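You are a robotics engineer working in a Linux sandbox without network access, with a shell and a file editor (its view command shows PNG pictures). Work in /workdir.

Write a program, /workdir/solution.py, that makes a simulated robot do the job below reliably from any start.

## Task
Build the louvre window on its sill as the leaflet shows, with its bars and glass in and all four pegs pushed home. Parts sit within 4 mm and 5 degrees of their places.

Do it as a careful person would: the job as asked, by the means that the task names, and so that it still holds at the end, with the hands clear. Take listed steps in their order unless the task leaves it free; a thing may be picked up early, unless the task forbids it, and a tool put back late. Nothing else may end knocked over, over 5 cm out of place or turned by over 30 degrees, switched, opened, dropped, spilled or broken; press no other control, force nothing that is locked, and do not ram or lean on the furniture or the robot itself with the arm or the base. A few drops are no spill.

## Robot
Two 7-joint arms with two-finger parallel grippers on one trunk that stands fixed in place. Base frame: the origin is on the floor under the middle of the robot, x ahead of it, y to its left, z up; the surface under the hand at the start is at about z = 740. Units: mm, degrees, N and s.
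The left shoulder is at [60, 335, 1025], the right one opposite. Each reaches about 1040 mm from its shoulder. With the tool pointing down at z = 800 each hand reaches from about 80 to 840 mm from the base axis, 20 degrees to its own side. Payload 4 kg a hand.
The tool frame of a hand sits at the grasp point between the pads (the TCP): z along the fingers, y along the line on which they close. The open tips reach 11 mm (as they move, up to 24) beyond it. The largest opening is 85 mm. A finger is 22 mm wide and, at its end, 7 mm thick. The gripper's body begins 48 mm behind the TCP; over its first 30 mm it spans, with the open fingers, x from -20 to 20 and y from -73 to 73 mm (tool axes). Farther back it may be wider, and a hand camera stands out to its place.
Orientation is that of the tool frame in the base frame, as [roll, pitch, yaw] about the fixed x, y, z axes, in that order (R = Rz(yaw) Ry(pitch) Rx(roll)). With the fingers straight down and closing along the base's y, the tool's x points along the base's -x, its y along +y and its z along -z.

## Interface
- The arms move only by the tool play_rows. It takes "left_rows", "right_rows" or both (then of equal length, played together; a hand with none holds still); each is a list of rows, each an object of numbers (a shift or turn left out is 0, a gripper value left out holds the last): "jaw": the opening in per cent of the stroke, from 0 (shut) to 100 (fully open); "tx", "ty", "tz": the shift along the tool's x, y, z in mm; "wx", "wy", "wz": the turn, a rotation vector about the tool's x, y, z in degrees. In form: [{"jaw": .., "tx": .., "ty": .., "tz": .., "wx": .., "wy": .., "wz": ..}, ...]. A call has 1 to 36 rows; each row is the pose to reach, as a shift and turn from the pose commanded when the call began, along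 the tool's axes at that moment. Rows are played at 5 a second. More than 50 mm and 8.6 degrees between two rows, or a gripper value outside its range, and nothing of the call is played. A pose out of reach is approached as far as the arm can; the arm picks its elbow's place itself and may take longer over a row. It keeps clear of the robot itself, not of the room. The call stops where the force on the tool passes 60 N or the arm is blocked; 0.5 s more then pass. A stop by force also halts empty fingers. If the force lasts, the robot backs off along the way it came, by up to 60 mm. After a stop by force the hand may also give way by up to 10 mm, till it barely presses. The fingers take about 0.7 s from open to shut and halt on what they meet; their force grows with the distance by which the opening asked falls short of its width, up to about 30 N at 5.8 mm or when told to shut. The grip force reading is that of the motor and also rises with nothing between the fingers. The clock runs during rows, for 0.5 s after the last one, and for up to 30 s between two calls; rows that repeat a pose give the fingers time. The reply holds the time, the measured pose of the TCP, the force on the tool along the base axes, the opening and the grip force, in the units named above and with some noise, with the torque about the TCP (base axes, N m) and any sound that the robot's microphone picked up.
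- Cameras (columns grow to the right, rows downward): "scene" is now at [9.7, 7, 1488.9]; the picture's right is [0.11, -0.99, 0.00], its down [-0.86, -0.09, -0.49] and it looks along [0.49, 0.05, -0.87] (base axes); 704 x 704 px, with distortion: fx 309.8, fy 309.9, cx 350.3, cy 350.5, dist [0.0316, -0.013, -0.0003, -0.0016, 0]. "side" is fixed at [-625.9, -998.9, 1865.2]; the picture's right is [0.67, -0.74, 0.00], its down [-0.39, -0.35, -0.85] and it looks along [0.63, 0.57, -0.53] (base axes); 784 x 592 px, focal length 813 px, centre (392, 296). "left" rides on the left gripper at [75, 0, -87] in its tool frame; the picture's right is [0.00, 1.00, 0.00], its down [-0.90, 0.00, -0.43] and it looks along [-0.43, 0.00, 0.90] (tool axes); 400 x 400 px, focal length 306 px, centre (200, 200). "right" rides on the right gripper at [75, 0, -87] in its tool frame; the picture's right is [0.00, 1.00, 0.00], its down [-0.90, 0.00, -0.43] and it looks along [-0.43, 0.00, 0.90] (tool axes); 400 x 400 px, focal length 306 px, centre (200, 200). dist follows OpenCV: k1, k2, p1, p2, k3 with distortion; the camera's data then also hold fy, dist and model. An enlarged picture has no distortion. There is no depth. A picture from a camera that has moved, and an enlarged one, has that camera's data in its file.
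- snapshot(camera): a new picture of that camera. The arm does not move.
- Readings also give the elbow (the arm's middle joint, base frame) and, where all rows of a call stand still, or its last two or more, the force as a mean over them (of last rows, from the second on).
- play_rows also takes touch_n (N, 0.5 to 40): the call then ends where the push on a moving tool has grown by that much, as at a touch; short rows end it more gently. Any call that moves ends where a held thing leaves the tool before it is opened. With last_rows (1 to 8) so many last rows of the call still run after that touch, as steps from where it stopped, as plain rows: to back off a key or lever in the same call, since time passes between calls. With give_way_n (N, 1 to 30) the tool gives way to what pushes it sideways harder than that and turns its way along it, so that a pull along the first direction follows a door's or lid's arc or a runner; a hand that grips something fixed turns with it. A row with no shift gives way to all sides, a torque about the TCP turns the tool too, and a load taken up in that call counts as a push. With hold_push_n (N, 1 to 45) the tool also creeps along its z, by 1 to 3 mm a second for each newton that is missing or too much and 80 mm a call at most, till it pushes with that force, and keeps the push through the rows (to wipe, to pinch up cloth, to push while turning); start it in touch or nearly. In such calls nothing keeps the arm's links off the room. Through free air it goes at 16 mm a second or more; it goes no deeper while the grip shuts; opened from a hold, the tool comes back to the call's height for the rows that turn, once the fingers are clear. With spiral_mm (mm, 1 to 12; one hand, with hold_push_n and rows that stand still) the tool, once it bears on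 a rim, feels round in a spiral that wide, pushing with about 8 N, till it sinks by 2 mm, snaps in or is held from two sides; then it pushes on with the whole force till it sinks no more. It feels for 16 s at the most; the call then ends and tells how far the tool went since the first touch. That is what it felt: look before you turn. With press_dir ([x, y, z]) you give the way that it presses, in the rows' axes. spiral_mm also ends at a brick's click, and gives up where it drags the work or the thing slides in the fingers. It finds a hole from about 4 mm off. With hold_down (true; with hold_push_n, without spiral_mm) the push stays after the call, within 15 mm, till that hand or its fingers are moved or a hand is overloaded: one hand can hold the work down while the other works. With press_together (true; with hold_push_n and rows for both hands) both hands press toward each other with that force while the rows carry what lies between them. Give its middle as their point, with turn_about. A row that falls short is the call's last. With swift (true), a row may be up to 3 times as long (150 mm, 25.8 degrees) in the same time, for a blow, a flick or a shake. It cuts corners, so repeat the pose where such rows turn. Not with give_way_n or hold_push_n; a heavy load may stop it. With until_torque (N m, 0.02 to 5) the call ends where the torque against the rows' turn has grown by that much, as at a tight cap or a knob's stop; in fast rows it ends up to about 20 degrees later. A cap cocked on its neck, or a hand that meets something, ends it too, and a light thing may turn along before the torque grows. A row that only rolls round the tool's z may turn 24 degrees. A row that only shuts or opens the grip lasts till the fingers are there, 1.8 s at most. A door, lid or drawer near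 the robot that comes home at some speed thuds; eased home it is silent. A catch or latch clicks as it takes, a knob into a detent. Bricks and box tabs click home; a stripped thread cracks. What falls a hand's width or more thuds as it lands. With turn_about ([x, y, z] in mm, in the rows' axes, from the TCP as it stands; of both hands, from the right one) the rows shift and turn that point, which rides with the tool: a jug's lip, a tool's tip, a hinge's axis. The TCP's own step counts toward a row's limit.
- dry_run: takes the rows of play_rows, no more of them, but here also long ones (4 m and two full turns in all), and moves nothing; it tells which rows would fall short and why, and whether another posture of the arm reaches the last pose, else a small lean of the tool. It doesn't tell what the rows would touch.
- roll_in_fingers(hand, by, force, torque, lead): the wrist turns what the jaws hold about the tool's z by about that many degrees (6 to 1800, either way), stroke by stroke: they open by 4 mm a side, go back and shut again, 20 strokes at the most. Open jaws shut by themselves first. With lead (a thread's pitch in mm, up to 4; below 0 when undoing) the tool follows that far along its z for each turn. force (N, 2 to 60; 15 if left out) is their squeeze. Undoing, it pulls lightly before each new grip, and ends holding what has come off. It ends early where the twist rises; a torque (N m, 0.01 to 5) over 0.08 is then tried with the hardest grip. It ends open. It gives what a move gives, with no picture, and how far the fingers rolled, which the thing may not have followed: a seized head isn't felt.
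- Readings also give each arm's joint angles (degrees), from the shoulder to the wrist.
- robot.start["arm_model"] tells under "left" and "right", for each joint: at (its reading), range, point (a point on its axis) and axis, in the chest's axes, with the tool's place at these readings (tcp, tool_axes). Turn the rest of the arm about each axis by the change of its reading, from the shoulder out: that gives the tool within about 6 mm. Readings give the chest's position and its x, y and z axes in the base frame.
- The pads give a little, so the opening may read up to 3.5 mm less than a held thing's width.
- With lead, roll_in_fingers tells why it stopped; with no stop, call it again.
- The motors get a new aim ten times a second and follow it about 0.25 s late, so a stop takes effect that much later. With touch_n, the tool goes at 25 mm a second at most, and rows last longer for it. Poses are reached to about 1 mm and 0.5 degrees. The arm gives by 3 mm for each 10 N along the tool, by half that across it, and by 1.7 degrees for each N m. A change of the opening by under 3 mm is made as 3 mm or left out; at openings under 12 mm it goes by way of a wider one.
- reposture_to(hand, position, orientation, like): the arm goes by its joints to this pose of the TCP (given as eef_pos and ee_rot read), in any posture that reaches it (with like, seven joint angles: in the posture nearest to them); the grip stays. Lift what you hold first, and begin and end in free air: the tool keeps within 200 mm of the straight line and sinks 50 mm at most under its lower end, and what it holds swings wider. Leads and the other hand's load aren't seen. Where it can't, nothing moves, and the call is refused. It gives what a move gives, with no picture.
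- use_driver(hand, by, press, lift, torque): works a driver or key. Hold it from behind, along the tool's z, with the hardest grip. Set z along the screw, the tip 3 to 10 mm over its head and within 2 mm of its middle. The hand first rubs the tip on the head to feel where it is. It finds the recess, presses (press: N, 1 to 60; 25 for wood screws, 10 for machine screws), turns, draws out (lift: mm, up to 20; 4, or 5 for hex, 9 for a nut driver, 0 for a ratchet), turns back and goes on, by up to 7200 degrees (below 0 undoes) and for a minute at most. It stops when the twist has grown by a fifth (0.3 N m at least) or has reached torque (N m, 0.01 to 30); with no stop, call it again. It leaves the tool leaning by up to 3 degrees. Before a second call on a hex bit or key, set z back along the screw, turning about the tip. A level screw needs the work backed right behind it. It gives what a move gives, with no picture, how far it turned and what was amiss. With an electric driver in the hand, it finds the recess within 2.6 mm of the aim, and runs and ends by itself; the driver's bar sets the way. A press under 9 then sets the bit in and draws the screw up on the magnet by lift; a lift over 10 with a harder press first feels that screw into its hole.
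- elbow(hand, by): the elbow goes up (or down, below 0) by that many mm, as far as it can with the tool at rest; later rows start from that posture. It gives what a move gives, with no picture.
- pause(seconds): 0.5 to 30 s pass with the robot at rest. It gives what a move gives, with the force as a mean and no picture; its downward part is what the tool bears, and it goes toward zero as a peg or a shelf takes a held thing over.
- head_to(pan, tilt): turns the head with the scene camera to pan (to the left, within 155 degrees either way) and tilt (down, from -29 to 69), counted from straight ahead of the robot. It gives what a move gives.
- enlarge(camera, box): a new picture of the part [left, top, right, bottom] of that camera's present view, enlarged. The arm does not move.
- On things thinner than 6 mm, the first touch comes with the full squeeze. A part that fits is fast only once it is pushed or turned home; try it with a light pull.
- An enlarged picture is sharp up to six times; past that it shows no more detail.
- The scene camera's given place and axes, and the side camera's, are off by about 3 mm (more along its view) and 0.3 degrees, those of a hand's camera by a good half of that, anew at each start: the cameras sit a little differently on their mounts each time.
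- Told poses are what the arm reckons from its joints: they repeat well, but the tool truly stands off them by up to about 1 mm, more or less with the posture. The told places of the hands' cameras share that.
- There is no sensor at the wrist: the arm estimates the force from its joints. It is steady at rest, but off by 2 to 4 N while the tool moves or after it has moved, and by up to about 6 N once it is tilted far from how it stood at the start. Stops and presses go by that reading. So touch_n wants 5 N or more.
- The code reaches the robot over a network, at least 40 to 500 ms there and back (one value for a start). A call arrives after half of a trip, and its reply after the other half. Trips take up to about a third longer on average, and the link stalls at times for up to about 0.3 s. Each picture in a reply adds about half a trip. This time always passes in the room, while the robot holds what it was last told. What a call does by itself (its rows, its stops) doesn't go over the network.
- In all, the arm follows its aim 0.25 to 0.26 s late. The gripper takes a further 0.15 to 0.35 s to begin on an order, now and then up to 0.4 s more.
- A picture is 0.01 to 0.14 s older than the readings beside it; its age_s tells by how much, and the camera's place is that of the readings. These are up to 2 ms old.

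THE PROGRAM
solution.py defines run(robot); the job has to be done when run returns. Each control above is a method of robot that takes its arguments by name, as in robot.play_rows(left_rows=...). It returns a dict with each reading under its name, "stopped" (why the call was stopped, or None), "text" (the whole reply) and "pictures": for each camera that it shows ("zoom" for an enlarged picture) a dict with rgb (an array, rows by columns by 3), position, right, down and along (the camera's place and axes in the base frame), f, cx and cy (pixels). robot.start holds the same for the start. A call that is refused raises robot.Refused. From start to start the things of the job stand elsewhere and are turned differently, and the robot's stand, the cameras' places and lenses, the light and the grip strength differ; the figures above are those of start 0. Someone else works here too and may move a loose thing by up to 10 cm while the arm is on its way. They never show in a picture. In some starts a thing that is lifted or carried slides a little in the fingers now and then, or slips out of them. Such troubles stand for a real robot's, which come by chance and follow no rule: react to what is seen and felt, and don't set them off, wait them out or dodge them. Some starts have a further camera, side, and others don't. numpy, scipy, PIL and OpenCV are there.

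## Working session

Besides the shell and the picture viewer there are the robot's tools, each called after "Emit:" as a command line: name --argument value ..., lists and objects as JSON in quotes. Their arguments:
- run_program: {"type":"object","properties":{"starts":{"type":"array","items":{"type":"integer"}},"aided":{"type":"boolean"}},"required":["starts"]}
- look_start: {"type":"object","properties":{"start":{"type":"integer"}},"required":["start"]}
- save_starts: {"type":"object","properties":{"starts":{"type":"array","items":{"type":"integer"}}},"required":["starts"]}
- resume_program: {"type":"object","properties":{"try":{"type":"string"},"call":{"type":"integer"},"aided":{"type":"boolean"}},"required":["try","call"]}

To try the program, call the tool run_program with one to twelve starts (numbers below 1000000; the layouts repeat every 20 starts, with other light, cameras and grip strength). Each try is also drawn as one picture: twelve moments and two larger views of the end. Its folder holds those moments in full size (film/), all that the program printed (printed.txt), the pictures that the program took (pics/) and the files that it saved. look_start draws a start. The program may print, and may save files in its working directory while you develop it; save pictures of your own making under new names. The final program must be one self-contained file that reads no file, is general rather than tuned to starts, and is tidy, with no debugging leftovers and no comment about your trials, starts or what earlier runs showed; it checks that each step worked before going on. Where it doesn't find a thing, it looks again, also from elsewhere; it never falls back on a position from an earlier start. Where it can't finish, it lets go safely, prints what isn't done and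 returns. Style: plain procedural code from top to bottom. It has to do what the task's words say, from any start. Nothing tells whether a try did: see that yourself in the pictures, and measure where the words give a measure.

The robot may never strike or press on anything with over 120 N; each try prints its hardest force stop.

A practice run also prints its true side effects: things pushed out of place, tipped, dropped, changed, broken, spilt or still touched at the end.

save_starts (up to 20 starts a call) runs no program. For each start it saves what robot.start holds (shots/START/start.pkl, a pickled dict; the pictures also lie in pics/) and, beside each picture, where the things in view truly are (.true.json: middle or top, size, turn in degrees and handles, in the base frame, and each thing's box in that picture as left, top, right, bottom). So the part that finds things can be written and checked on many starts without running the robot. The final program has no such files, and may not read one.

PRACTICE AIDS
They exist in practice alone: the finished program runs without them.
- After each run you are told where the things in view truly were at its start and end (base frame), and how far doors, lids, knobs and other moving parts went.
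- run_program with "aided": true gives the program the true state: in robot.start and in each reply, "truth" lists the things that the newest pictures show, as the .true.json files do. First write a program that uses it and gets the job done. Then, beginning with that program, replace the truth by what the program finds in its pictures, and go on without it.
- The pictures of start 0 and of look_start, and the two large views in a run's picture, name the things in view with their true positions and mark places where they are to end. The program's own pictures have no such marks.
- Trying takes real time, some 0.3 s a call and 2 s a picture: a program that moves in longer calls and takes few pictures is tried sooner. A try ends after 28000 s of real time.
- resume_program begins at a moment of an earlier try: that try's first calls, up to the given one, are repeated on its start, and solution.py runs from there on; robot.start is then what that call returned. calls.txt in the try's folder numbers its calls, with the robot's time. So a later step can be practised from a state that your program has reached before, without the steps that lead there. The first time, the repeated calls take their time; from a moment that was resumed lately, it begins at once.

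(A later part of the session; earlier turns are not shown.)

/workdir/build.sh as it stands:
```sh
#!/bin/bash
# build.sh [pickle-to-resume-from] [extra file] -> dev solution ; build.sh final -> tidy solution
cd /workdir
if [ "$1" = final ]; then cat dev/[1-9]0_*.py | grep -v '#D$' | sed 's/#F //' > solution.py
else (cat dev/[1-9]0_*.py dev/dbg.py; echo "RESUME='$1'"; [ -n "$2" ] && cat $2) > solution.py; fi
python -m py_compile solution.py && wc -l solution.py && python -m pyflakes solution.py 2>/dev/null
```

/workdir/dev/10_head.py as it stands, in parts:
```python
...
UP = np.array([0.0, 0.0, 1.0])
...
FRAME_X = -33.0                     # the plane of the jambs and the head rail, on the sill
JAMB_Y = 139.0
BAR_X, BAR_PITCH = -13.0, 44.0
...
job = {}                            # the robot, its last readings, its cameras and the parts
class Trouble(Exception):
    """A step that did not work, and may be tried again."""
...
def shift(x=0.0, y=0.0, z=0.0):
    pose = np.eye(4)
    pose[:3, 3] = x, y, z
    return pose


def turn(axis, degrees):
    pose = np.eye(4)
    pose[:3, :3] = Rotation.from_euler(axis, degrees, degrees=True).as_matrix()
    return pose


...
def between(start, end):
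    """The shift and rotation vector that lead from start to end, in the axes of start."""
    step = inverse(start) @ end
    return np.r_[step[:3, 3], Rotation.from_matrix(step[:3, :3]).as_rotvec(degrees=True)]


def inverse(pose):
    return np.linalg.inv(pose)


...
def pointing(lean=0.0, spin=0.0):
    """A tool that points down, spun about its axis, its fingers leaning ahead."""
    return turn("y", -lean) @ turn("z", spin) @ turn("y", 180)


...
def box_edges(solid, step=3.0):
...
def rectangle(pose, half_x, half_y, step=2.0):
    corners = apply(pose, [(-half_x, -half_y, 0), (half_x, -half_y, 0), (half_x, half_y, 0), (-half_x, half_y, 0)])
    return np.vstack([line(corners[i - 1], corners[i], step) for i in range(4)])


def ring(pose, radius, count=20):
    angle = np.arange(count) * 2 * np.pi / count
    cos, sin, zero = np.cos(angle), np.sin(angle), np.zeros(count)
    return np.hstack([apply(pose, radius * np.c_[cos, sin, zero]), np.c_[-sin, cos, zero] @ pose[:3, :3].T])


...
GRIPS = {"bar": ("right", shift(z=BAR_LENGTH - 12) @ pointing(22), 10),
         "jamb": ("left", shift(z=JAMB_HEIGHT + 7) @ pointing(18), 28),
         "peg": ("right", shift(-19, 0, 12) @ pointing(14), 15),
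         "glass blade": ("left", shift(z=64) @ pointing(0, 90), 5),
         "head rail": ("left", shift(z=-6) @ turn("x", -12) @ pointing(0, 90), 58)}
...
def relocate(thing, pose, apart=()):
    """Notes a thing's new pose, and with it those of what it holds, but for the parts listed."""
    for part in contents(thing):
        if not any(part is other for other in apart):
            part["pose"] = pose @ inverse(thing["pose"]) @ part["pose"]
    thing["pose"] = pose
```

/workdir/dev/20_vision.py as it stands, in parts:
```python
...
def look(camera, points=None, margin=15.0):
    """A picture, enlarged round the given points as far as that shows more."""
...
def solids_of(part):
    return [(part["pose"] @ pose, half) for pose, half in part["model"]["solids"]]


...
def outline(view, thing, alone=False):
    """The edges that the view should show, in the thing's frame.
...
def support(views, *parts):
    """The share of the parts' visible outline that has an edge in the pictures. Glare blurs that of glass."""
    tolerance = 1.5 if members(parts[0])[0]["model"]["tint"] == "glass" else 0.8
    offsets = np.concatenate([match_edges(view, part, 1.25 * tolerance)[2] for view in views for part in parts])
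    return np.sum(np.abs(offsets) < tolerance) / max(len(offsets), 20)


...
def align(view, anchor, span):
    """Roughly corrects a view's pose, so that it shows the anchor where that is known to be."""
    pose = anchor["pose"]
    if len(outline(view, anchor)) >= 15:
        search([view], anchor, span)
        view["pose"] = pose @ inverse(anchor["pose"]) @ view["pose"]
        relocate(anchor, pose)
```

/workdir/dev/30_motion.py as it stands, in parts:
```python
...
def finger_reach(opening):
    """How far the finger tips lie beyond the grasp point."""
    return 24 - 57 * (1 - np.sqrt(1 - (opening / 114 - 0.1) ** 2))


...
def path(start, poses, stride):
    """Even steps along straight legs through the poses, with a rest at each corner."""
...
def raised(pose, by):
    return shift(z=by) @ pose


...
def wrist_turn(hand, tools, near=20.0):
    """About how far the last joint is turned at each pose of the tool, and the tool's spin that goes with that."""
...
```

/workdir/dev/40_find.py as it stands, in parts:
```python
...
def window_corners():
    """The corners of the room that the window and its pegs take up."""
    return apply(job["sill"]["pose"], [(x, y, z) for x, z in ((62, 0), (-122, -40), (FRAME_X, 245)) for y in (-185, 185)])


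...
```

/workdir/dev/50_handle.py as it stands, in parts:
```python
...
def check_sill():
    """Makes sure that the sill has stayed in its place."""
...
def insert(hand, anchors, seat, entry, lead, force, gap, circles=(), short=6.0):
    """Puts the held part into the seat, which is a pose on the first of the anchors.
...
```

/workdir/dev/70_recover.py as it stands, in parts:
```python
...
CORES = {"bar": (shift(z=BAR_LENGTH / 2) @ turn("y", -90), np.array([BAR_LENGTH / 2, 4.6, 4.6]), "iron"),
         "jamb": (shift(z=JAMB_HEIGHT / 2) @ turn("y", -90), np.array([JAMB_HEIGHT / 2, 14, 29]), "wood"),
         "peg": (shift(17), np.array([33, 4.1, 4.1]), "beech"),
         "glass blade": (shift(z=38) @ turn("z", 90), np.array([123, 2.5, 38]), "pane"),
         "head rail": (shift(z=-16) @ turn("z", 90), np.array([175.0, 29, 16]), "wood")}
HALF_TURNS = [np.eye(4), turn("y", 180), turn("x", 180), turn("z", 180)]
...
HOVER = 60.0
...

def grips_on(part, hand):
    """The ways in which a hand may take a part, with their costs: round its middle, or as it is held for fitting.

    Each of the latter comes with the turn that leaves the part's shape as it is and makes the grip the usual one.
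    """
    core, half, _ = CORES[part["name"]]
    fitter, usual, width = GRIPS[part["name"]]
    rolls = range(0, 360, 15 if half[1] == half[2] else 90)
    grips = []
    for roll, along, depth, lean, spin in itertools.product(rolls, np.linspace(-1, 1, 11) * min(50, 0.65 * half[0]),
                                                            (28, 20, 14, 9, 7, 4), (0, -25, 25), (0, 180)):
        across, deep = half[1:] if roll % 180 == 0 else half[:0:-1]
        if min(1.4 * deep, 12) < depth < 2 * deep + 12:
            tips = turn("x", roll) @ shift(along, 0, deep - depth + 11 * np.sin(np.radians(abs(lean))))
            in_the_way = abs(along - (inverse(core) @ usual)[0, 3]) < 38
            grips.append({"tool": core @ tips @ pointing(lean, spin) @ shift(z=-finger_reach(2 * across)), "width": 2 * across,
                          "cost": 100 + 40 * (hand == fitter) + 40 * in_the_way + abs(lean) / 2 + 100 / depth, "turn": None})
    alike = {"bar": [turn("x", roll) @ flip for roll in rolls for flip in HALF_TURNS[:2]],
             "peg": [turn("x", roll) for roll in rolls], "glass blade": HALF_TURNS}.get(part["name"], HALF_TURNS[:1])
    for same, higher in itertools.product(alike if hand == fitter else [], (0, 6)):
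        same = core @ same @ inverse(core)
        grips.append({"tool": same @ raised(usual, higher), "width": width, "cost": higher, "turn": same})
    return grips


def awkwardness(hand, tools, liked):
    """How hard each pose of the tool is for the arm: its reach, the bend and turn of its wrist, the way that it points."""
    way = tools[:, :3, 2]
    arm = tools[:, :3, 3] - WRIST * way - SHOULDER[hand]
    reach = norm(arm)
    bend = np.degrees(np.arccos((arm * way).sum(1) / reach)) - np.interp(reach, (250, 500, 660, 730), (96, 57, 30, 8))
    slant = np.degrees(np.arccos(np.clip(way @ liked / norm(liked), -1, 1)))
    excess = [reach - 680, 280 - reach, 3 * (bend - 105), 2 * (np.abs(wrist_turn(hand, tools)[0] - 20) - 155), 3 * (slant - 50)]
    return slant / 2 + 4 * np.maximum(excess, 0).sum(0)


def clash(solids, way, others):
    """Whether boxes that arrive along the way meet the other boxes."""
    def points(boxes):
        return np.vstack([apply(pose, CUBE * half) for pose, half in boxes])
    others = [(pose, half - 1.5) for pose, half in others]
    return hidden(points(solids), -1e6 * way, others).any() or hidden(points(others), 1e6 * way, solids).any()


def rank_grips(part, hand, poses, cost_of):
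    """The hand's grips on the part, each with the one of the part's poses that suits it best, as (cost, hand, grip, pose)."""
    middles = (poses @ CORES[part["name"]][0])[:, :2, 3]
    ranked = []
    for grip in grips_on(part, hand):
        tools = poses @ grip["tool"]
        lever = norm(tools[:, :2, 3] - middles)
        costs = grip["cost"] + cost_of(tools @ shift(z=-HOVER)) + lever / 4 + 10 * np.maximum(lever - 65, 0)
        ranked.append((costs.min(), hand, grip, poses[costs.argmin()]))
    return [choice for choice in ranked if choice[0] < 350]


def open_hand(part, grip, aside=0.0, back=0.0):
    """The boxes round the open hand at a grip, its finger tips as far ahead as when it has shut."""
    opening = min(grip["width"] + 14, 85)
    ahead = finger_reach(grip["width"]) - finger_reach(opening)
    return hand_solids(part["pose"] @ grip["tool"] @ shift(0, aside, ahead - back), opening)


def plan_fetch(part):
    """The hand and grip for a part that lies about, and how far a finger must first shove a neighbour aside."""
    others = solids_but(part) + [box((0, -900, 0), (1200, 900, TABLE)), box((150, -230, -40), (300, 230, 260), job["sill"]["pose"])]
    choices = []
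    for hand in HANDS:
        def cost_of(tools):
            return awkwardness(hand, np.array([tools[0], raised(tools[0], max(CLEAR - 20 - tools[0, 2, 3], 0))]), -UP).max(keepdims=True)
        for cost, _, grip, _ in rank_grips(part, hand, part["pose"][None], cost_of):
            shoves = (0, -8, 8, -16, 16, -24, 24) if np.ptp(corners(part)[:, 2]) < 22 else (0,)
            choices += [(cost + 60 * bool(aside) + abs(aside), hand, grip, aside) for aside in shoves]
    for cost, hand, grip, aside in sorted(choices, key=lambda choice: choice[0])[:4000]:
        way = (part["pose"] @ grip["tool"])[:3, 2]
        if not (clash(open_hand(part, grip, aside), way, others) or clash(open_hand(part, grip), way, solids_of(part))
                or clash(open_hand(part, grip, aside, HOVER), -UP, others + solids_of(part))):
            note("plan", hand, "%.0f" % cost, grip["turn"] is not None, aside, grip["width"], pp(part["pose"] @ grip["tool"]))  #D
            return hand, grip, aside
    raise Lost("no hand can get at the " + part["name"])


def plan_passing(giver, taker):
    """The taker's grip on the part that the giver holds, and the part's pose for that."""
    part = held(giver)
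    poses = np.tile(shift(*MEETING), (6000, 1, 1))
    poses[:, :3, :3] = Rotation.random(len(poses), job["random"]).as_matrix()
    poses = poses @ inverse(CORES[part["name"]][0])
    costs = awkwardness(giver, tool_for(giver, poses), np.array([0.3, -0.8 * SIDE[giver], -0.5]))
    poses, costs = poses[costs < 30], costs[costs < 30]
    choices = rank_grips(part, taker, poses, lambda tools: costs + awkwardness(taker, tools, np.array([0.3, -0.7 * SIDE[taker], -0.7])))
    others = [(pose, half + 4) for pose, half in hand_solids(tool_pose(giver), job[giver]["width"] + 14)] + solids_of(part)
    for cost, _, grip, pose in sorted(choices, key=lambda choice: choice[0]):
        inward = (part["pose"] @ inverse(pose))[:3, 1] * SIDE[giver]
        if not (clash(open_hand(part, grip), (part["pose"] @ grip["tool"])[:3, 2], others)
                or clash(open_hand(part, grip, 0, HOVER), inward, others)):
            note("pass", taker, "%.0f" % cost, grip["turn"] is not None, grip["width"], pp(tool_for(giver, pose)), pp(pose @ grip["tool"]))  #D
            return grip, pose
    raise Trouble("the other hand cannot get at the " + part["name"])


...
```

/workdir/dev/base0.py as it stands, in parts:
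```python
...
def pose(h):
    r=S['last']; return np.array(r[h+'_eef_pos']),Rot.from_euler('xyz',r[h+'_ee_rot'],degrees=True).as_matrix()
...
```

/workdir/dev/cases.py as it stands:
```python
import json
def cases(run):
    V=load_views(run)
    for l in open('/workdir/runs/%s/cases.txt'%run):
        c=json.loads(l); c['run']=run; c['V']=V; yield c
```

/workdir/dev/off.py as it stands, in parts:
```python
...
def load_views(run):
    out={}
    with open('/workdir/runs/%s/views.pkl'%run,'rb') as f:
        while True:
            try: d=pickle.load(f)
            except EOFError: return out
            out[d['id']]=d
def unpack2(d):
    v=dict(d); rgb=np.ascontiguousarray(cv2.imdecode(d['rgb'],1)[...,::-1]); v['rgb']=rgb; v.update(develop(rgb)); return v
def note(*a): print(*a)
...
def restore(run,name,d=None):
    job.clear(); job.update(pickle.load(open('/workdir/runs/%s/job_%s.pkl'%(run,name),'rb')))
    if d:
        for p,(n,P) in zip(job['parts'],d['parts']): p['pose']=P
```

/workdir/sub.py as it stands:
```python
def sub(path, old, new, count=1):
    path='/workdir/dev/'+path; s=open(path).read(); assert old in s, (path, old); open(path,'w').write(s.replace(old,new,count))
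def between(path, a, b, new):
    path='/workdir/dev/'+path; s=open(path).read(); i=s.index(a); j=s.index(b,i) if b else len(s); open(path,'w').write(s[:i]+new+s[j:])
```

View /tmp/a.png

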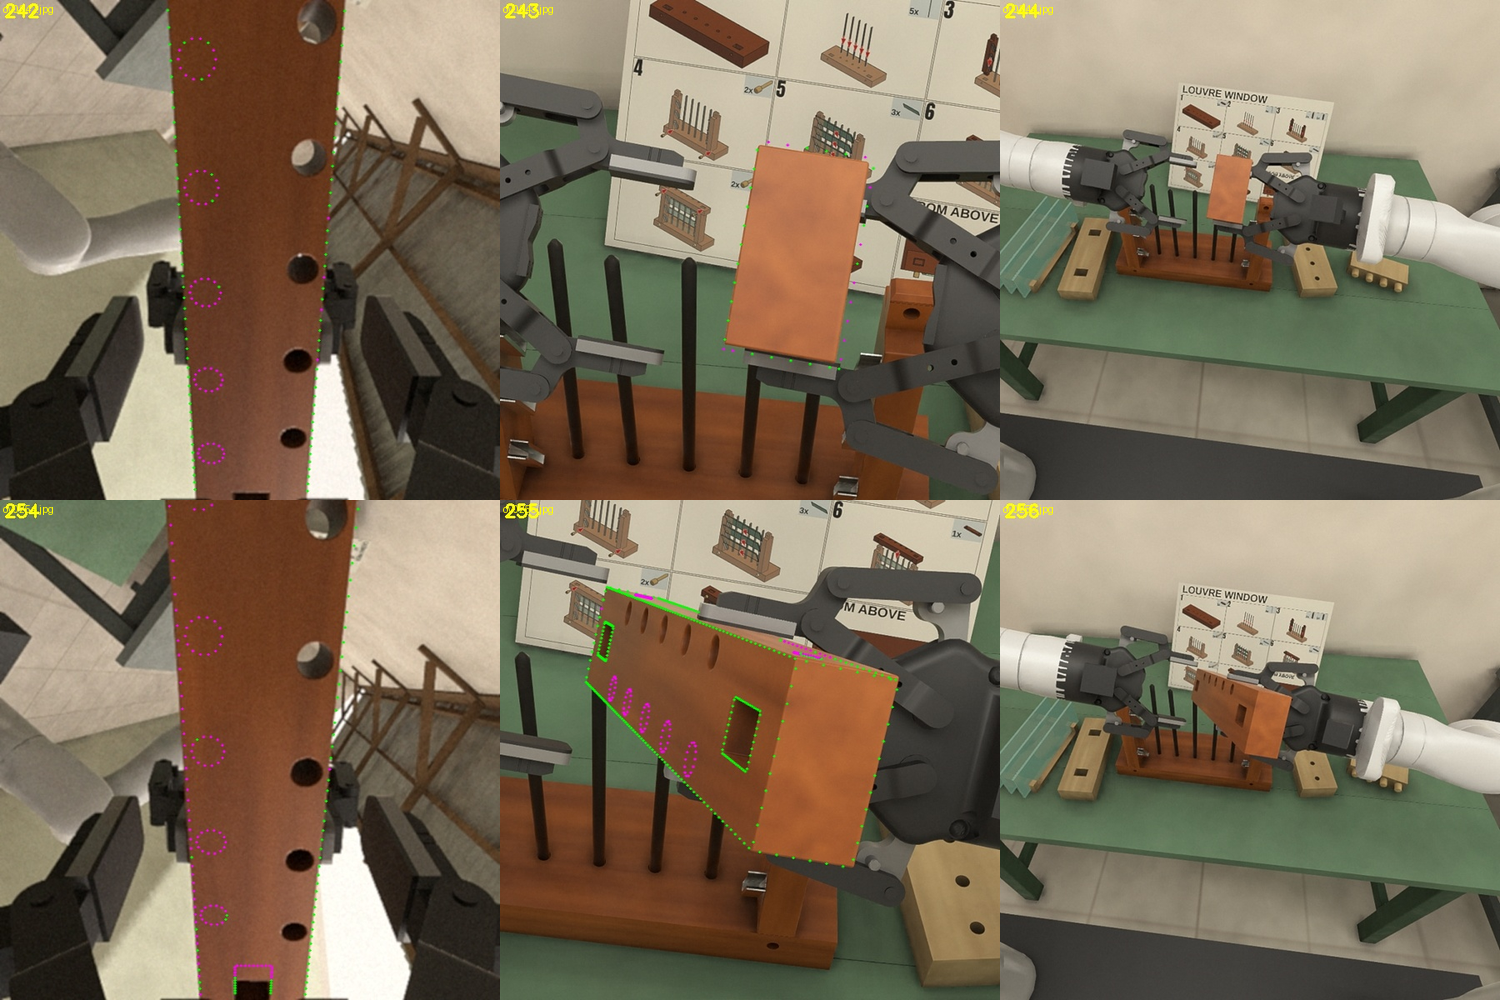

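```bash
cd /workdir && python - <<'E'
import sys; sys.path.insert(0,'/workdir')
from sub import *
between('10_head.py','''    edges = [box_edges(solid, 5.0)]
    for y in (-JAMB_Y''','    spots = [rectangle(np.eye(4), depth','''    edges = [box_edges(solid, 5.0)] + [ring(shift(-depth / 2, y, peg_z) @ turn("y", 90), 4.5, 32) for y in (-JAMB_Y, JAMB_Y)]
    for z in (0, -height):
        edges += [rectangle(shift(middle, y, z), mortise[0] / 2, mortise[1] / 2) for y in (-JAMB_Y, JAMB_Y)]
        edges += [ring(shift(middle + BAR_X - FRAME_X, k * BAR_PITCH, z), bar_radius, 14) for k in range(-2, 3)]
''')
between('50_handle.py','def check_sill','def approach','''def check_sill():
    """Makes sure that the sill and the jambs have stayed in their places, as far as the arms let them be seen."""
    sill = job["sill"]
    view = look("scene", window_corners(), 20)
    align(view, sill, (2, 2, 0, 0, 0, 0))
    note("check", view["id"], "%.2f" % support([view], sill, *job["jambs"]), len(outline(view, sill)), "%.2f" % support([view], sill))  #D
    if len(outline(view, sill)) > 60 and support([view], sill, *job["jambs"]) < 0.5:
        raise Trouble("the sill is not where it was")


''')
E
cat > dev/t22.py <<'E'
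exec(open('/workdir/dev/off.py').read())
import re
for run in ('040_start79','040_start61','040_start77'):
    V=load_views(run); name=None; seen=set()
    for l in open('/workdir/runs/%s/log.txt'%run):
        if 'SAVE' in l and 'trouble' not in l: name=l.split()[3]
        if ' check ' in l and name[-1] in '01':
            i=int(l.split()[2]); restore(run,name,V[i]); v=unpack2(V[i]); s=job['sill']; P=s['pose']; out=[]; vp=v['pose']
            for d in ((0,0,0),(0,15,0),(0,-40,0),(15,0,0),(6,0,0),(0,0,3)):
                relocate(s,P@shift(*d[:2])@turn('z',d[2])); v['pose']=vp; align(v,s,(2,2,0,0,0,0)); out.append('%.2f/%.2f'%(support([v],s),support([v],s,*job['jambs'])))
            print(run,name,i,len(outline(v,s)),*out)
E
python dev/t22.py
```

```text
040_start79 peg1_0 188 370 0.96/0.92 0.65/0.47 0.75/0.43 0.44/0.53 0.44/0.56 0.44/0.47
040_start79 peg1_0 191 158 0.99/0.97 0.83/0.71 0.82/0.72 0.71/0.58 0.59/0.66 0.58/0.65
040_start79 peg1_1 220 357 0.96/0.88 0.65/0.46 0.69/0.42 0.40/0.51 0.47/0.58 0.43/0.46
040_start79 peg1_1 223 116 0.99/0.93 0.75/0.53 0.70/0.49 0.67/0.52 0.63/0.61 0.63/0.59
040_start79 peg2_0 268 336 0.97/0.91 0.69/0.50 0.76/0.40 0.40/0.49 0.49/0.60 0.42/0.45
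040_start79 peg2_0 271 174 0.98/0.84 0.75/0.46 0.75/0.46 0.52/0.41 0.41/0.47 0.44/0.48
040_start79 peg2_1 299 306 0.97/0.88 0.66/0.46 0.68/0.46 0.40/0.40 0.57/0.56 0.51/0.51
040_start61 peg1_0 189 367 0.99/0.92 0.65/0.49 0.71/0.43 0.58/0.46 0.43/0.51 0.46/0.49
040_start61 peg1_0 192 154 1.00/0.93 0.81/0.68 0.82/0.75 0.73/0.58 0.59/0.60 0.65/0.67
040_start61 peg1_1 214 356 0.96/0.86 0.69/0.49 0.65/0.41 0.51/0.44 0.45/0.58 0.44/0.49
040_start61 peg1_1 217 144 1.00/0.91 0.83/0.59 0.67/0.46 0.60/0.53 0.69/0.62 0.60/0.61
040_start61 peg2_0 258 332 0.99/0.88 0.69/0.51 0.72/0.39 0.60/0.44 0.48/0.57 0.47/0.51
040_start61 peg2_0 261 208 1.00/0.83 0.73/0.51 0.78/0.41 0.67/0.44 0.43/0.57 0.50/0.52
040_start61 peg2_1 284 321 0.97/0.85 0.70/0.50 0.65/0.40 0.58/0.45 0.52/0.59 0.48/0.52
040_start61 peg2_1 287 210 0.98/0.81 0.73/0.51 0.78/0.42 0.58/0.41 0.40/0.57 0.49/0.55
040_start61 glass_blade1_0 322 300 0.97/0.79 0.70/0.43 0.63/0.38 0.58/0.45 0.49/0.54 0.44/0.49
040_start61 glass_blade2_0 342 302 0.92/0.70 0.73/0.49 0.69/0.40 0.53/0.43 0.50/0.58 0.45/0.44
040_start61 glass_blade3_0 361 303 0.89/0.68 0.76/0.47 0.71/0.40 0.47/0.45 0.53/0.60 0.46/0.51
040_start61 peg3_0 427 302 0.90/0.75 0.74/0.53 0.65/0.47 0.52/0.48 0.46/0.58 0.45/0.49
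040_start61 peg3_0 430 304 0.88/0.78 0.75/0.58 0.66/0.47 0.52/0.48 0.55/0.60 0.44/0.52
040_start61 peg3_1 452 9 0.70/0.70 0.40/0.40 0.69/0.69 0.05/0.05 0.35/0.35 0.40/0.40
040_start61 peg3_1 455 0 0.00/0.00 0.00/0.00 0.00/0.00 0.00/0.00 0.00/0.00 0.00/0.00
040_start77 peg1_0 175 375 0.97/0.84 0.62/0.43 0.69/0.39 0.40/0.37 0.47/0.50 0.37/0.47
040_start77 peg1_0 178 154 0.98/0.94 0.83/0.69 0.72/0.60 0.51/0.40 0.55/0.50 0.54/0.56
040_start77 peg1_1 205 364 0.95/0.86 0.65/0.46 0.59/0.38 0.36/0.35 0.46/0.47 0.39/0.41
040_start77 peg1_1 208 87 1.00/0.90 0.55/0.43 0.60/0.47 0.55/0.32 0.60/0.50 0.55/0.52
040_start77 peg2_0 253 339 0.97/0.85 0.65/0.43 0.69/0.39 0.37/0.38 0.40/0.47 0.45/0.47
040_start77 peg2_0 256 237 0.94/0.70 0.72/0.43 0.77/0.50 0.45/0.38 0.46/0.55 0.43/0.49
040_start77 peg2_1 284 332 0.94/0.82 0.67/0.41 0.63/0.42 0.42/0.36 0.45/0.51 0.38/0.45
040_start77 peg2_1 287 240 0.95/0.72 0.70/0.46 0.72/0.46 0.42/0.41 0.43/0.49 0.40/0.47
040_start77 glass_blade1_0 327 304 0.95/0.76 0.63/0.39 0.59/0.34 0.33/0.35 0.46/0.47 0.36/0.43
040_start77 glass_blade2_0 346 304 0.87/0.67 0.67/0.44 0.64/0.35 0.47/0.38 0.41/0.41 0.36/0.44
040_start77 glass_blade3_0 367 304 0.74/0.73 0.55/0.39 0.53/0.35 0.50/0.38 0.48/0.46 0.41/0.45
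040_start77 peg3_0 426 303 0.71/0.69 0.54/0.46 0.52/0.37 0.55/0.48 0.51/0.55 0.39/0.50
040_start77 peg3_0 429 303 0.73/0.75 0.54/0.48 0.51/0.41 0.61/0.47 0.49/0.49 0.42/0.46
040_start77 peg3_1 450 31 1.00/1.00 0.81/0.81 0.66/0.65 0.50/0.50 0.59/0.59 0.52/0.52
040_start77 peg3_1 453 0 0.00/0.00 0.00/0.00 0.15/0.15 0.00/0.00 0.00/0.00 0.00/0.00
```

```bash
cd /workdir && (python dev/t21.py 42,44 > /tmp/o1 2>&1 & python dev/t21.py 48,54 > /tmp/o2 2>&1; wait; cat /tmp/o1 /tmp/o2 | cut -c1-190)
```

```text
42 1 bar [548.0, 143.0, 785.0] 90: plan left 212 False 8 9.2 [555.3 153.1 807.6][164.22 -24.13 -85.35] 30s
      pass right 16 True 10 [362.3 20.9 1163.4][-177.14 56.90 113.63] [378.7 -13.9 1263.8][172.40 26.42 -117.00] 2s
42 3 jamb [439.0, -121.0, 874.0] 0: plan left 9 True 0 28 [441.2 -128.1 985.7][-179.95 17.88 -174.05] 0s
42 6 peg [484.0, -273.0, 746.0] 86: plan right 161 False 0 8.2 [491.3 -280.4 769.3][-176.81 -14.82 135.32] 3s
      pass left 166 False 8.2 [360.6 -15.8 1156.7][-138.09 -46.16 15.21] [384.2 11.9 1177.6][144.56 -27.27 -5.51] 19s
      pass right 153 False 8.2 [343.0 18.3 1156.4][-133.80 20.43 176.15] [371.6 -7.0 1155.6][132.61 2.42 158.38] 2s
      pass left 169 False 8.2 [363.5 -6.3 1151.4][-140.28 -44.60 9.29] [386.3 10.8 1176.9][142.32 -26.36 -11.98] 17s
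42 9 glass blade [551.0, 244.0, 791.0] 88: plan left 160 False 0 76.0 [589.3 252.7 797.4][178.50 -6.02 13.55] 1s
      pass right 116 False 5.0 [333.7 0.8 1133.0][-130.43 27.42 -178.30] [394.3 -21.3 1191.3][139.57 27.42 -178.30] 0s
      pass left 48 True 5 [400.7 -26.2 1116.6][71.84 -39.13 -167.59] [369.7 25.2 1156.3][-108.16 -39.13 -167.59] 0s
44 3 jamb [576.0, -65.0, 810.0] 90: plan right 112 False 0 28.0 [554.3 -66.2 847.4][179.88 0.02 166.25] 1s
      pass left 121 True 28 [339.9 -30.9 1154.0][-140.44 49.48 -99.70] [382.3 71.7 1235.1][-154.76 -13.97 -138.33] 0s
44 6 peg [491.0, -126.0, 746.0] 86: plan right 20 True 0 15 [457.8 -114.9 767.3][-173.57 8.59 166.47] 3s
44 9 head rail [373.0, -5.0, 769.0] 90: plan right 114 False 0 32.0 [367.1 35.1 793.1][179.82 -0.00 97.02] 0s
      pass left 10 True 58 [334.5 -26.5 1135.2][139.17 44.16 -164.06] [363.5 6.0 1154.7][-138.04 35.72 -175.24] 0s
48 1 bar [513.0, -39.0, 784.0] 89: plan left 114 False 0 9.2 [512.5 -39.2 803.5][-174.77 0.13 -98.00] 3s
      pass right 18 True 10 [362.7 15.8 1159.0][160.22 60.68 92.39] [372.3 -56.3 1250.3][150.26 35.85 -157.57] 2s
48 2 bar [477.0, -38.0, 745.0] 90: plan left 112 False 0 9.2 [477.0 -38.5 765.2][178.12 -0.41 -80.74] 2s
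      pass right 17 True 10 [365.7 17.3 1158.0][-157.25 -63.67 -101.00] [360.3 -50.1 1253.1][166.07 45.76 -131.20] 3s
48 3 jamb [386.0, -197.0, 770.0] 90: plan right 113 False 0 28.0 [389.9 -176.8 808.3][178.90 0.22 59.84] 1s
      pass left 121 True 28 [339.9 -30.9 1154.0][-140.44 49.48 -99.70] [382.3 71.7 1235.1][-154.76 -13.97 -138.33] 0s
48 4 peg [566.0, -324.0, 746.0] 86: plan right 108 True 8 15 [554.3 -357.1 768.4][-174.32 8.12 -104.56] 2s
48 6 peg [531.0, -231.0, 786.0] 86: plan right 19 True 0 15 [498.0 -223.9 807.7][-175.57 8.27 169.45] 2s
48 7 peg [537.0, -377.0, 746.0] 86: plan right 155 False 0 8.2 [532.6 -375.0 765.7][-174.98 -2.23 -47.70] 4s
      pass left 169 False 8.2 [362.3 -17.7 1153.4][-125.33 -52.00 12.62] [382.1 11.0 1179.0][145.49 -33.24 -10.27] 18s
      pass right 151 False 8.2 [341.3 16.8 1151.5][-120.65 22.46 -174.18] [371.7 -7.0 1155.6][128.49 8.46 164.25] 3s
      pass left 169 False 8.2 [365.3 -7.8 1150.1][-142.98 -55.44 26.94] [378.7 15.3 1178.2][135.80 -41.03 -4.35] 17s
48 8 glass blade [538.0, 431.0, 801.0] 34: plan left 174 False 0 5.0 [496.0 449.6 834.2][-144.52 -0.42 -172.47] 0s
      pass right 122 False 76.0 [385.2 38.8 1190.2][123.61 -30.29 11.83] [335.5 -8.6 1131.6][-146.39 -30.29 11.83] 0s
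      pass left 157 False 5.0 [333.8 -2.5 1132.9][-124.64 -27.28 0.70] [392.5 19.6 1193.1][145.36 -27.28 0.70] 0s
      pass right 122 False 76.0 [321.1 18.8 1153.2][-128.01 23.46 -170.30] [405.7 4.6 1167.7][141.99 23.46 -170.30] 0s
48 9 glass blade [458.0, 30.0, 752.0] 90: plan right 135 False 0 76.0 [457.9 -10.3 765.1][-179.79 0.09 90.74] 1s
      pass left 159 False 5.0 [329.5 -9.4 1144.6][-131.74 -19.37 0.08] [399.3 22.6 1187.1][138.26 -19.37 0.08] 0s
      pass right 121 False 76.0 [393.2 30.0 1186.2][123.42 -30.11 4.03] [334.5 -3.9 1131.7][-146.58 -30.11 4.03] 0s
      pass left 156 False 5.0 [332.8 2.9 1135.4][-126.72 -23.51 -7.49] [398.3 16.7 1190.9][143.28 -23.51 -7.49] 0s
48 10 head rail [423.0, 106.0, 764.0] 172: plan right 118 False 0 58.0 [426.6 65.5 771.8][171.87 0.73 95.83] 0s
      pass left 155 False 32.0 [332.2 -4.1 1135.9][-129.45 -26.93 -1.95] [397.8 14.4 1184.7][140.55 -26.93 -1.95] 0s
      pass right 119 False 58.0 [325.0 12.5 1148.6][-132.32 23.87 -173.14] [404.8 -0.6 1170.9][137.68 23.87 -173.14] 0s
      pass left 39 True 58 [340.1 -3.8 1177.2][-91.50 42.53 -6.28] [370.9 10.0 1149.8][99.38 41.70 9.88] 0s
54 1 bar [545.0, -73.0, 785.0] 90: plan right 152 False 0 9.2 [545.8 -73.5 804.1][-179.39 0.38 48.05] 9s
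      pass left 119 False 9.2 [363.3 -14.3 1161.6][133.26 30.51 -179.44] [401.2 6.2 1175.7][-136.74 30.51 -179.44] 2s
      pass right 16 True 10 [365.9 28.1 1120.6][-164.72 -57.80 -86.36] [373.9 -61.2 1247.3][146.06 34.48 -162.61] 2s
54 2 bar [434.0, 62.0, 745.0] 90: plan left 196 False -16 9.2 [429.7 40.8 766.2][-172.63 0.66 -89.46] 18s
      pass right 20 True 10 [367.2 7.8 1176.7][-179.77 -62.91 -70.91] [387.1 -49.5 1252.4][150.62 26.39 -157.95] 2s
54 3 jamb [455.0, -78.0, 874.0] 0: plan left 9 True 0 28 [456.2 -85.3 984.9][179.97 17.70 -179.63] 0s
54 4 peg [430.0, -176.0, 786.0] 86: plan right 12 True 0 15 [396.0 -176.3 802.6][-173.44 3.67 -177.80] 2s
54 6 peg [376.0, -347.0, 746.0] 86: plan right 90 True -8 15 [343.2 -334.6 767.6][-166.64 7.93 168.18] 2s
54 9 glass blade [474.0, 79.0, 774.0] 29: no hand can get at the glass blade 5s
54 10 head rail [393.0, 42.0, 756.0] 0: plan right 114 False 0 58.0 [393.2 1.4 762.4][-179.94 0.04 90.71] 0s
      pass left 38 True 58 [397.9 -0.1 1120.5][70.84 -44.06 -166.44] [370.0 9.7 1152.4][118.93 39.14 28.23] 0s
```

```bash
cd /workdir && python - <<'E'
import sys; sys.path.insert(0,'/workdir')
from sub import *
sub('50_handle.py','> 60 and support([view], sill, *job["jambs"]) < 0.5:','> 80 and support([view], sill, *job["jambs"]) < 0.55:')
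between('70_recover.py','def clash(','def rank_grips','''def clash(solids, way, others):
    """Whether boxes that arrive along the way meet the other boxes: so they do if no plane parts some pair."""
    mine, theirs = (np.array([pose[:3].T * np.r_[half - 0.7, 1][:, None] for pose, half in boxes]) for boxes in (solids, others))
    mine, theirs = np.repeat(mine, len(others), axis=0), np.tile(theirs, (len(solids), 1, 1))
    spans = np.concatenate([mine[:, :3], theirs[:, :3], np.tile(200 * way, (len(mine), 1, 1))], axis=1)
    first, second = np.triu_indices(7, 1)
    planes = np.cross(spans[:, first], spans[:, second])
    apart = np.abs(planes @ (mine[:, 3] - 200 * way - theirs[:, 3])[..., None])[..., 0]
    return not (apart > np.abs(planes @ spans.swapaxes(1, 2)).sum(2) + 1e-6).any(1).all()


''')
sub('70_recover.py','''"peg": [turn("x", roll) for roll in rolls], "glass blade": HALF_TURNS}.get(part["name"], HALF_TURNS[:1])''',
'''"peg": [turn("x", roll) for roll in rolls], "glass blade": HALF_TURNS, "head rail": HALF_TURNS[:2],
             "jamb": HALF_TURNS[:1]}[part["name"]]''')
sub('70_recover.py','def plan_fetch(part):','''def leaves_room(part, hand, grip):
    """Whether the hand that fits the part, if it is not this one, can take it over from this grip."""
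    fitter, giver = GRIPS[part["name"]][0], [(pose, half + 5) for pose, half in open_hand(part, grip)]
    return hand == fitter or any(not clash(open_hand(part, usual), (part["pose"] @ usual["tool"])[:3, 2], giver)
                                 for usual in usual_grips(part))


def plan_fetch(part):''')
between('70_recover.py','def grips_on','def awkwardness','''def usual_grips(part):
    """The grips by which a part can be fitted. Each comes with the turn of the part into itself that makes it the usual one."""
    core, (_, usual, width) = CORES[part["name"]][0], GRIPS[part["name"]]
    rolls = range(0, 360, 15) if part["model"]["rounds"] else [0]
    flips = HALF_TURNS[:{"bar": 2, "head rail": 2, "glass blade": 4}.get(part["name"], 1)]
    turns = [core @ turn("x", roll) @ flip @ inverse(core) for roll in rolls for flip in flips]
    return [{"tool": same @ raised(usual, higher), "width": width, "cost": higher, "turn": same} for same in turns for higher in (0, 6)]


def grips_on(part, hand):
    """The ways in which a hand may take a part, with their costs: as it is held for fitting, or round its middle."""
    core, half, _ = CORES[part["name"]]
    fitter = hand == GRIPS[part["name"]][0]
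    grips = usual_grips(part) if fitter else []
    for roll, along, depth, lean, spin in itertools.product(range(0, 360, 15 if part["model"]["rounds"] else 90),
                                                            np.linspace(-1, 1, 11) * min(50, 0.65 * half[0]),
                                                            (28, 20, 14, 9, 7, 4), (0, -25, 25), (0, 180)):
        across, deep = half[1:] if roll % 180 == 0 else half[:0:-1]
        if min(1.4 * deep, 12) < depth < 2 * deep + 12:
            tips = turn("x", roll) @ shift(along, 0, deep - depth + 11 * np.sin(np.radians(abs(lean))))
            grips.append({"tool": core @ tips @ pointing(lean, spin) @ shift(z=-finger_reach(2 * across)), "width": 2 * across,
                          "cost": 100 + 60 * fitter + abs(lean) / 2 + 100 / depth, "turn": None})
    return grips


''')
sub('70_recover.py','''                or clash(open_hand(part, grip, aside, HOVER), -UP, others + solids_of(part))):''','''                or clash(open_hand(part, grip, aside, HOVER), -UP, others + solids_of(part))) and leaves_room(part, hand, grip):''')
sub('70_recover.py','''inward, others)):''','''inward, others)) and leaves_room(part, taker, grip):''')
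E
sed -i 's/part=job\[.parts.\]\[c\[.part.\]\];/job["rail"]["model"]=RAIL; &/' dev/t21.py; rm -f /tmp/pose_*_10.npy /tmp/pose_44_9.npy
(python dev/t21.py 42,44 > /tmp/o1 2>&1 & python dev/t21.py 48,54 > /tmp/o2 2>&1; wait; cat /tmp/o1 /tmp/o2 | cut -c1-190)
```

```text
42 1 bar [548.0, 143.0, 785.0] 90: plan left 212 False 8 9.2 [555.3 153.1 807.6][164.22 -24.13 -85.35] 4s
      pass right 16 True 10 [362.3 20.9 1163.4][-177.14 56.90 113.63] [378.7 -13.9 1263.8][172.40 26.42 -117.00] 2s
42 3 jamb [439.0, -121.0, 874.0] 0: plan left 9 True 0 28 [441.2 -128.1 985.7][-179.95 17.88 -174.05] 0s
42 6 peg [484.0, -273.0, 746.0] 86: plan right 176 False 0 8.2 [487.2 -276.8 765.6][-176.81 -14.82 135.32] 2s
the other hand cannot get at the peg 5s
42 9 glass blade [551.0, 244.0, 791.0] 88: plan left 175 False 0 76.0 [570.0 248.0 795.3][178.50 -6.02 13.55] 0s
      pass right 114 False 5.0 [351.5 1.3 1142.2][-130.43 27.42 -178.30] [385.4 -21.5 1186.7][139.57 27.42 -178.30] 0s
      pass left 48 True 5 [393.1 -27.9 1122.9][71.84 -39.13 -167.59] [369.7 25.2 1156.3][-108.16 -39.13 -167.59] 0s
44 3 jamb [576.0, -65.0, 810.0] 90: plan right 112 False 0 28.0 [554.3 -66.2 847.4][179.88 0.02 166.25] 0s
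      pass left 121 True 28 [339.9 -30.9 1154.0][-140.44 49.48 -99.70] [382.3 71.7 1235.1][-154.76 -13.97 -138.33] 0s
44 6 peg [491.0, -126.0, 746.0] 86: plan right 20 True 0 15 [457.8 -114.9 767.3][-173.57 8.59 166.47] 2s
44 9 head rail [373.0, -5.0, 769.0] 90: plan right 114 False 0 32.0 [367.1 35.1 793.2][179.80 -0.03 97.03] 0s
      pass left 7 True 58 [397.9 -27.5 1175.4][-120.49 -20.40 -12.64] [368.2 5.6 1158.1][146.46 -30.59 -5.60] 0s
48 1 bar [513.0, -39.0, 784.0] 89: plan left 114 False 0 9.2 [512.5 -39.2 803.5][-174.77 0.13 -98.00] 2s
      pass right 18 True 10 [362.7 15.8 1159.0][160.22 60.68 92.39] [372.3 -56.3 1250.3][150.26 35.85 -157.57] 2s
48 2 bar [477.0, -38.0, 745.0] 90: plan left 112 False 0 9.2 [477.0 -38.5 765.2][178.12 -0.41 -80.74] 2s
      pass right 17 True 10 [365.7 17.3 1158.0][-157.25 -63.67 -101.00] [360.3 -50.1 1253.1][166.07 45.76 -131.20] 2s
48 3 jamb [386.0, -197.0, 770.0] 90: plan right 113 False 0 28.0 [389.9 -176.8 808.3][178.90 0.22 59.84] 0s
      pass left 121 True 28 [339.9 -30.9 1154.0][-140.44 49.48 -99.70] [382.3 71.7 1235.1][-154.76 -13.97 -138.33] 0s
48 4 peg [566.0, -324.0, 746.0] 86: plan right 108 True 8 15 [554.3 -357.1 768.4][-174.32 8.12 -104.56] 2s
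48 6 peg [531.0, -231.0, 786.0] 86: plan right 19 True 0 15 [498.0 -223.9 807.7][-175.57 8.27 169.45] 2s
48 7 peg [537.0, -377.0, 746.0] 86: plan right 174 False 0 8.2 [535.4 -378.1 765.8][-174.98 -2.23 -47.70] 2s
the other hand cannot get at the peg 5s
48 8 glass blade [538.0, 431.0, 801.0] 34: plan left 189 False 0 5.0 [535.7 454.8 833.9][-144.52 -0.42 -172.47] 0s
      pass right 124 False 76.0 [351.4 31.8 1170.0][123.61 -30.29 11.83] [411.5 7.3 1177.0][-146.39 -30.29 11.83] 0s
      pass left 8 True 5 [324.4 0.2 1129.4][128.08 26.03 177.37] [361.8 16.4 1168.4][141.92 -26.03 -2.63] 0s
48 9 glass blade [458.0, 30.0, 752.0] 90: plan right 138 False 0 76.0 [458.1 -20.3 765.1][-179.79 0.09 90.74] 0s
      pass left 10 True 5 [411.3 -18.0 1175.1][123.40 22.03 169.85] [364.5 15.5 1170.1][-146.60 22.03 169.85] 0s
48 10 head rail [423.0, 106.0, 764.0] 172: plan right 115 False 0 58.0 [419.5 135.1 770.9][171.86 0.74 95.82] 0s
      pass left 39 True 58 [350.5 -4.2 1173.5][97.41 -49.89 171.64] [370.5 10.0 1149.2][96.94 49.94 10.33] 0s
54 1 bar [545.0, -73.0, 785.0] 90: plan right 172 False 0 9.2 [545.8 -73.5 804.1][-179.39 0.38 48.05] 2s
      pass left 119 False 9.2 [363.3 -14.3 1161.6][133.26 30.51 -179.44] [401.2 6.2 1175.7][-136.74 30.51 -179.44] 2s
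      pass right 16 True 10 [365.9 28.1 1120.6][-164.72 -57.80 -86.36] [373.9 -61.2 1247.3][146.06 34.48 -162.61] 2s
54 2 bar [434.0, 62.0, 745.0] 90: plan left 196 False -16 9.2 [429.7 40.8 766.2][-172.63 0.66 -89.46] 3s
      pass right 20 True 10 [367.2 7.8 1176.7][-179.77 -62.91 -70.91] [387.1 -49.5 1252.4][150.62 26.39 -157.95] 2s
54 3 jamb [455.0, -78.0, 874.0] 0: plan left 9 True 0 28 [456.2 -85.3 984.9][179.97 17.70 -179.63] 0s
54 4 peg [430.0, -176.0, 786.0] 86: plan right 12 True 0 15 [396.0 -176.3 802.6][-173.44 3.67 -177.80] 2s
54 6 peg [376.0, -347.0, 746.0] 86: plan right 90 True -8 15 [343.2 -334.6 767.6][-166.64 7.93 168.18] 2s
54 9 glass blade [474.0, 79.0, 774.0] 29: no hand can get at the glass blade 1s
54 10 head rail [393.0, 42.0, 756.0] 0: plan left 6 True 0 58 [392.6 41.5 765.6][-179.98 -12.13 -89.32] 0s
```

```bash
cd /workdir && python - <<'E'
import sys; sys.path.insert(0,'/workdir')
from sub import *
sub('70_recover.py','2 * (np.abs(wrist_turn(hand, tools)[0] - 20) - 155)','np.abs(wrist_turn(hand, tools)[0] - 20) - 155')
E
cat > dev/fuse.py <<'E'
FUSES={'bars':2,'jambs':1,'pegs':1,'blades':2,'rail':1}
_build=build
def build():
    r=np.random.default_rng(int(abs(job['sill']['pose'][0,3])*1000))
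    if not job.get('fused'):
        for k,n in FUSES.items():
            ps=job[k] if k!='rail' else [job[k]]
            for i in r.permutation(len(ps))[:n]:
                if not ps[i]['home']: ps[i]['fuse']=int(r.integers(14,28) if k=='pegs' else r.integers(5,17))
    job['fused']=True
    _build()
E
./build.sh "" dev/fuse.py
```

```text
1760 solution.py
```

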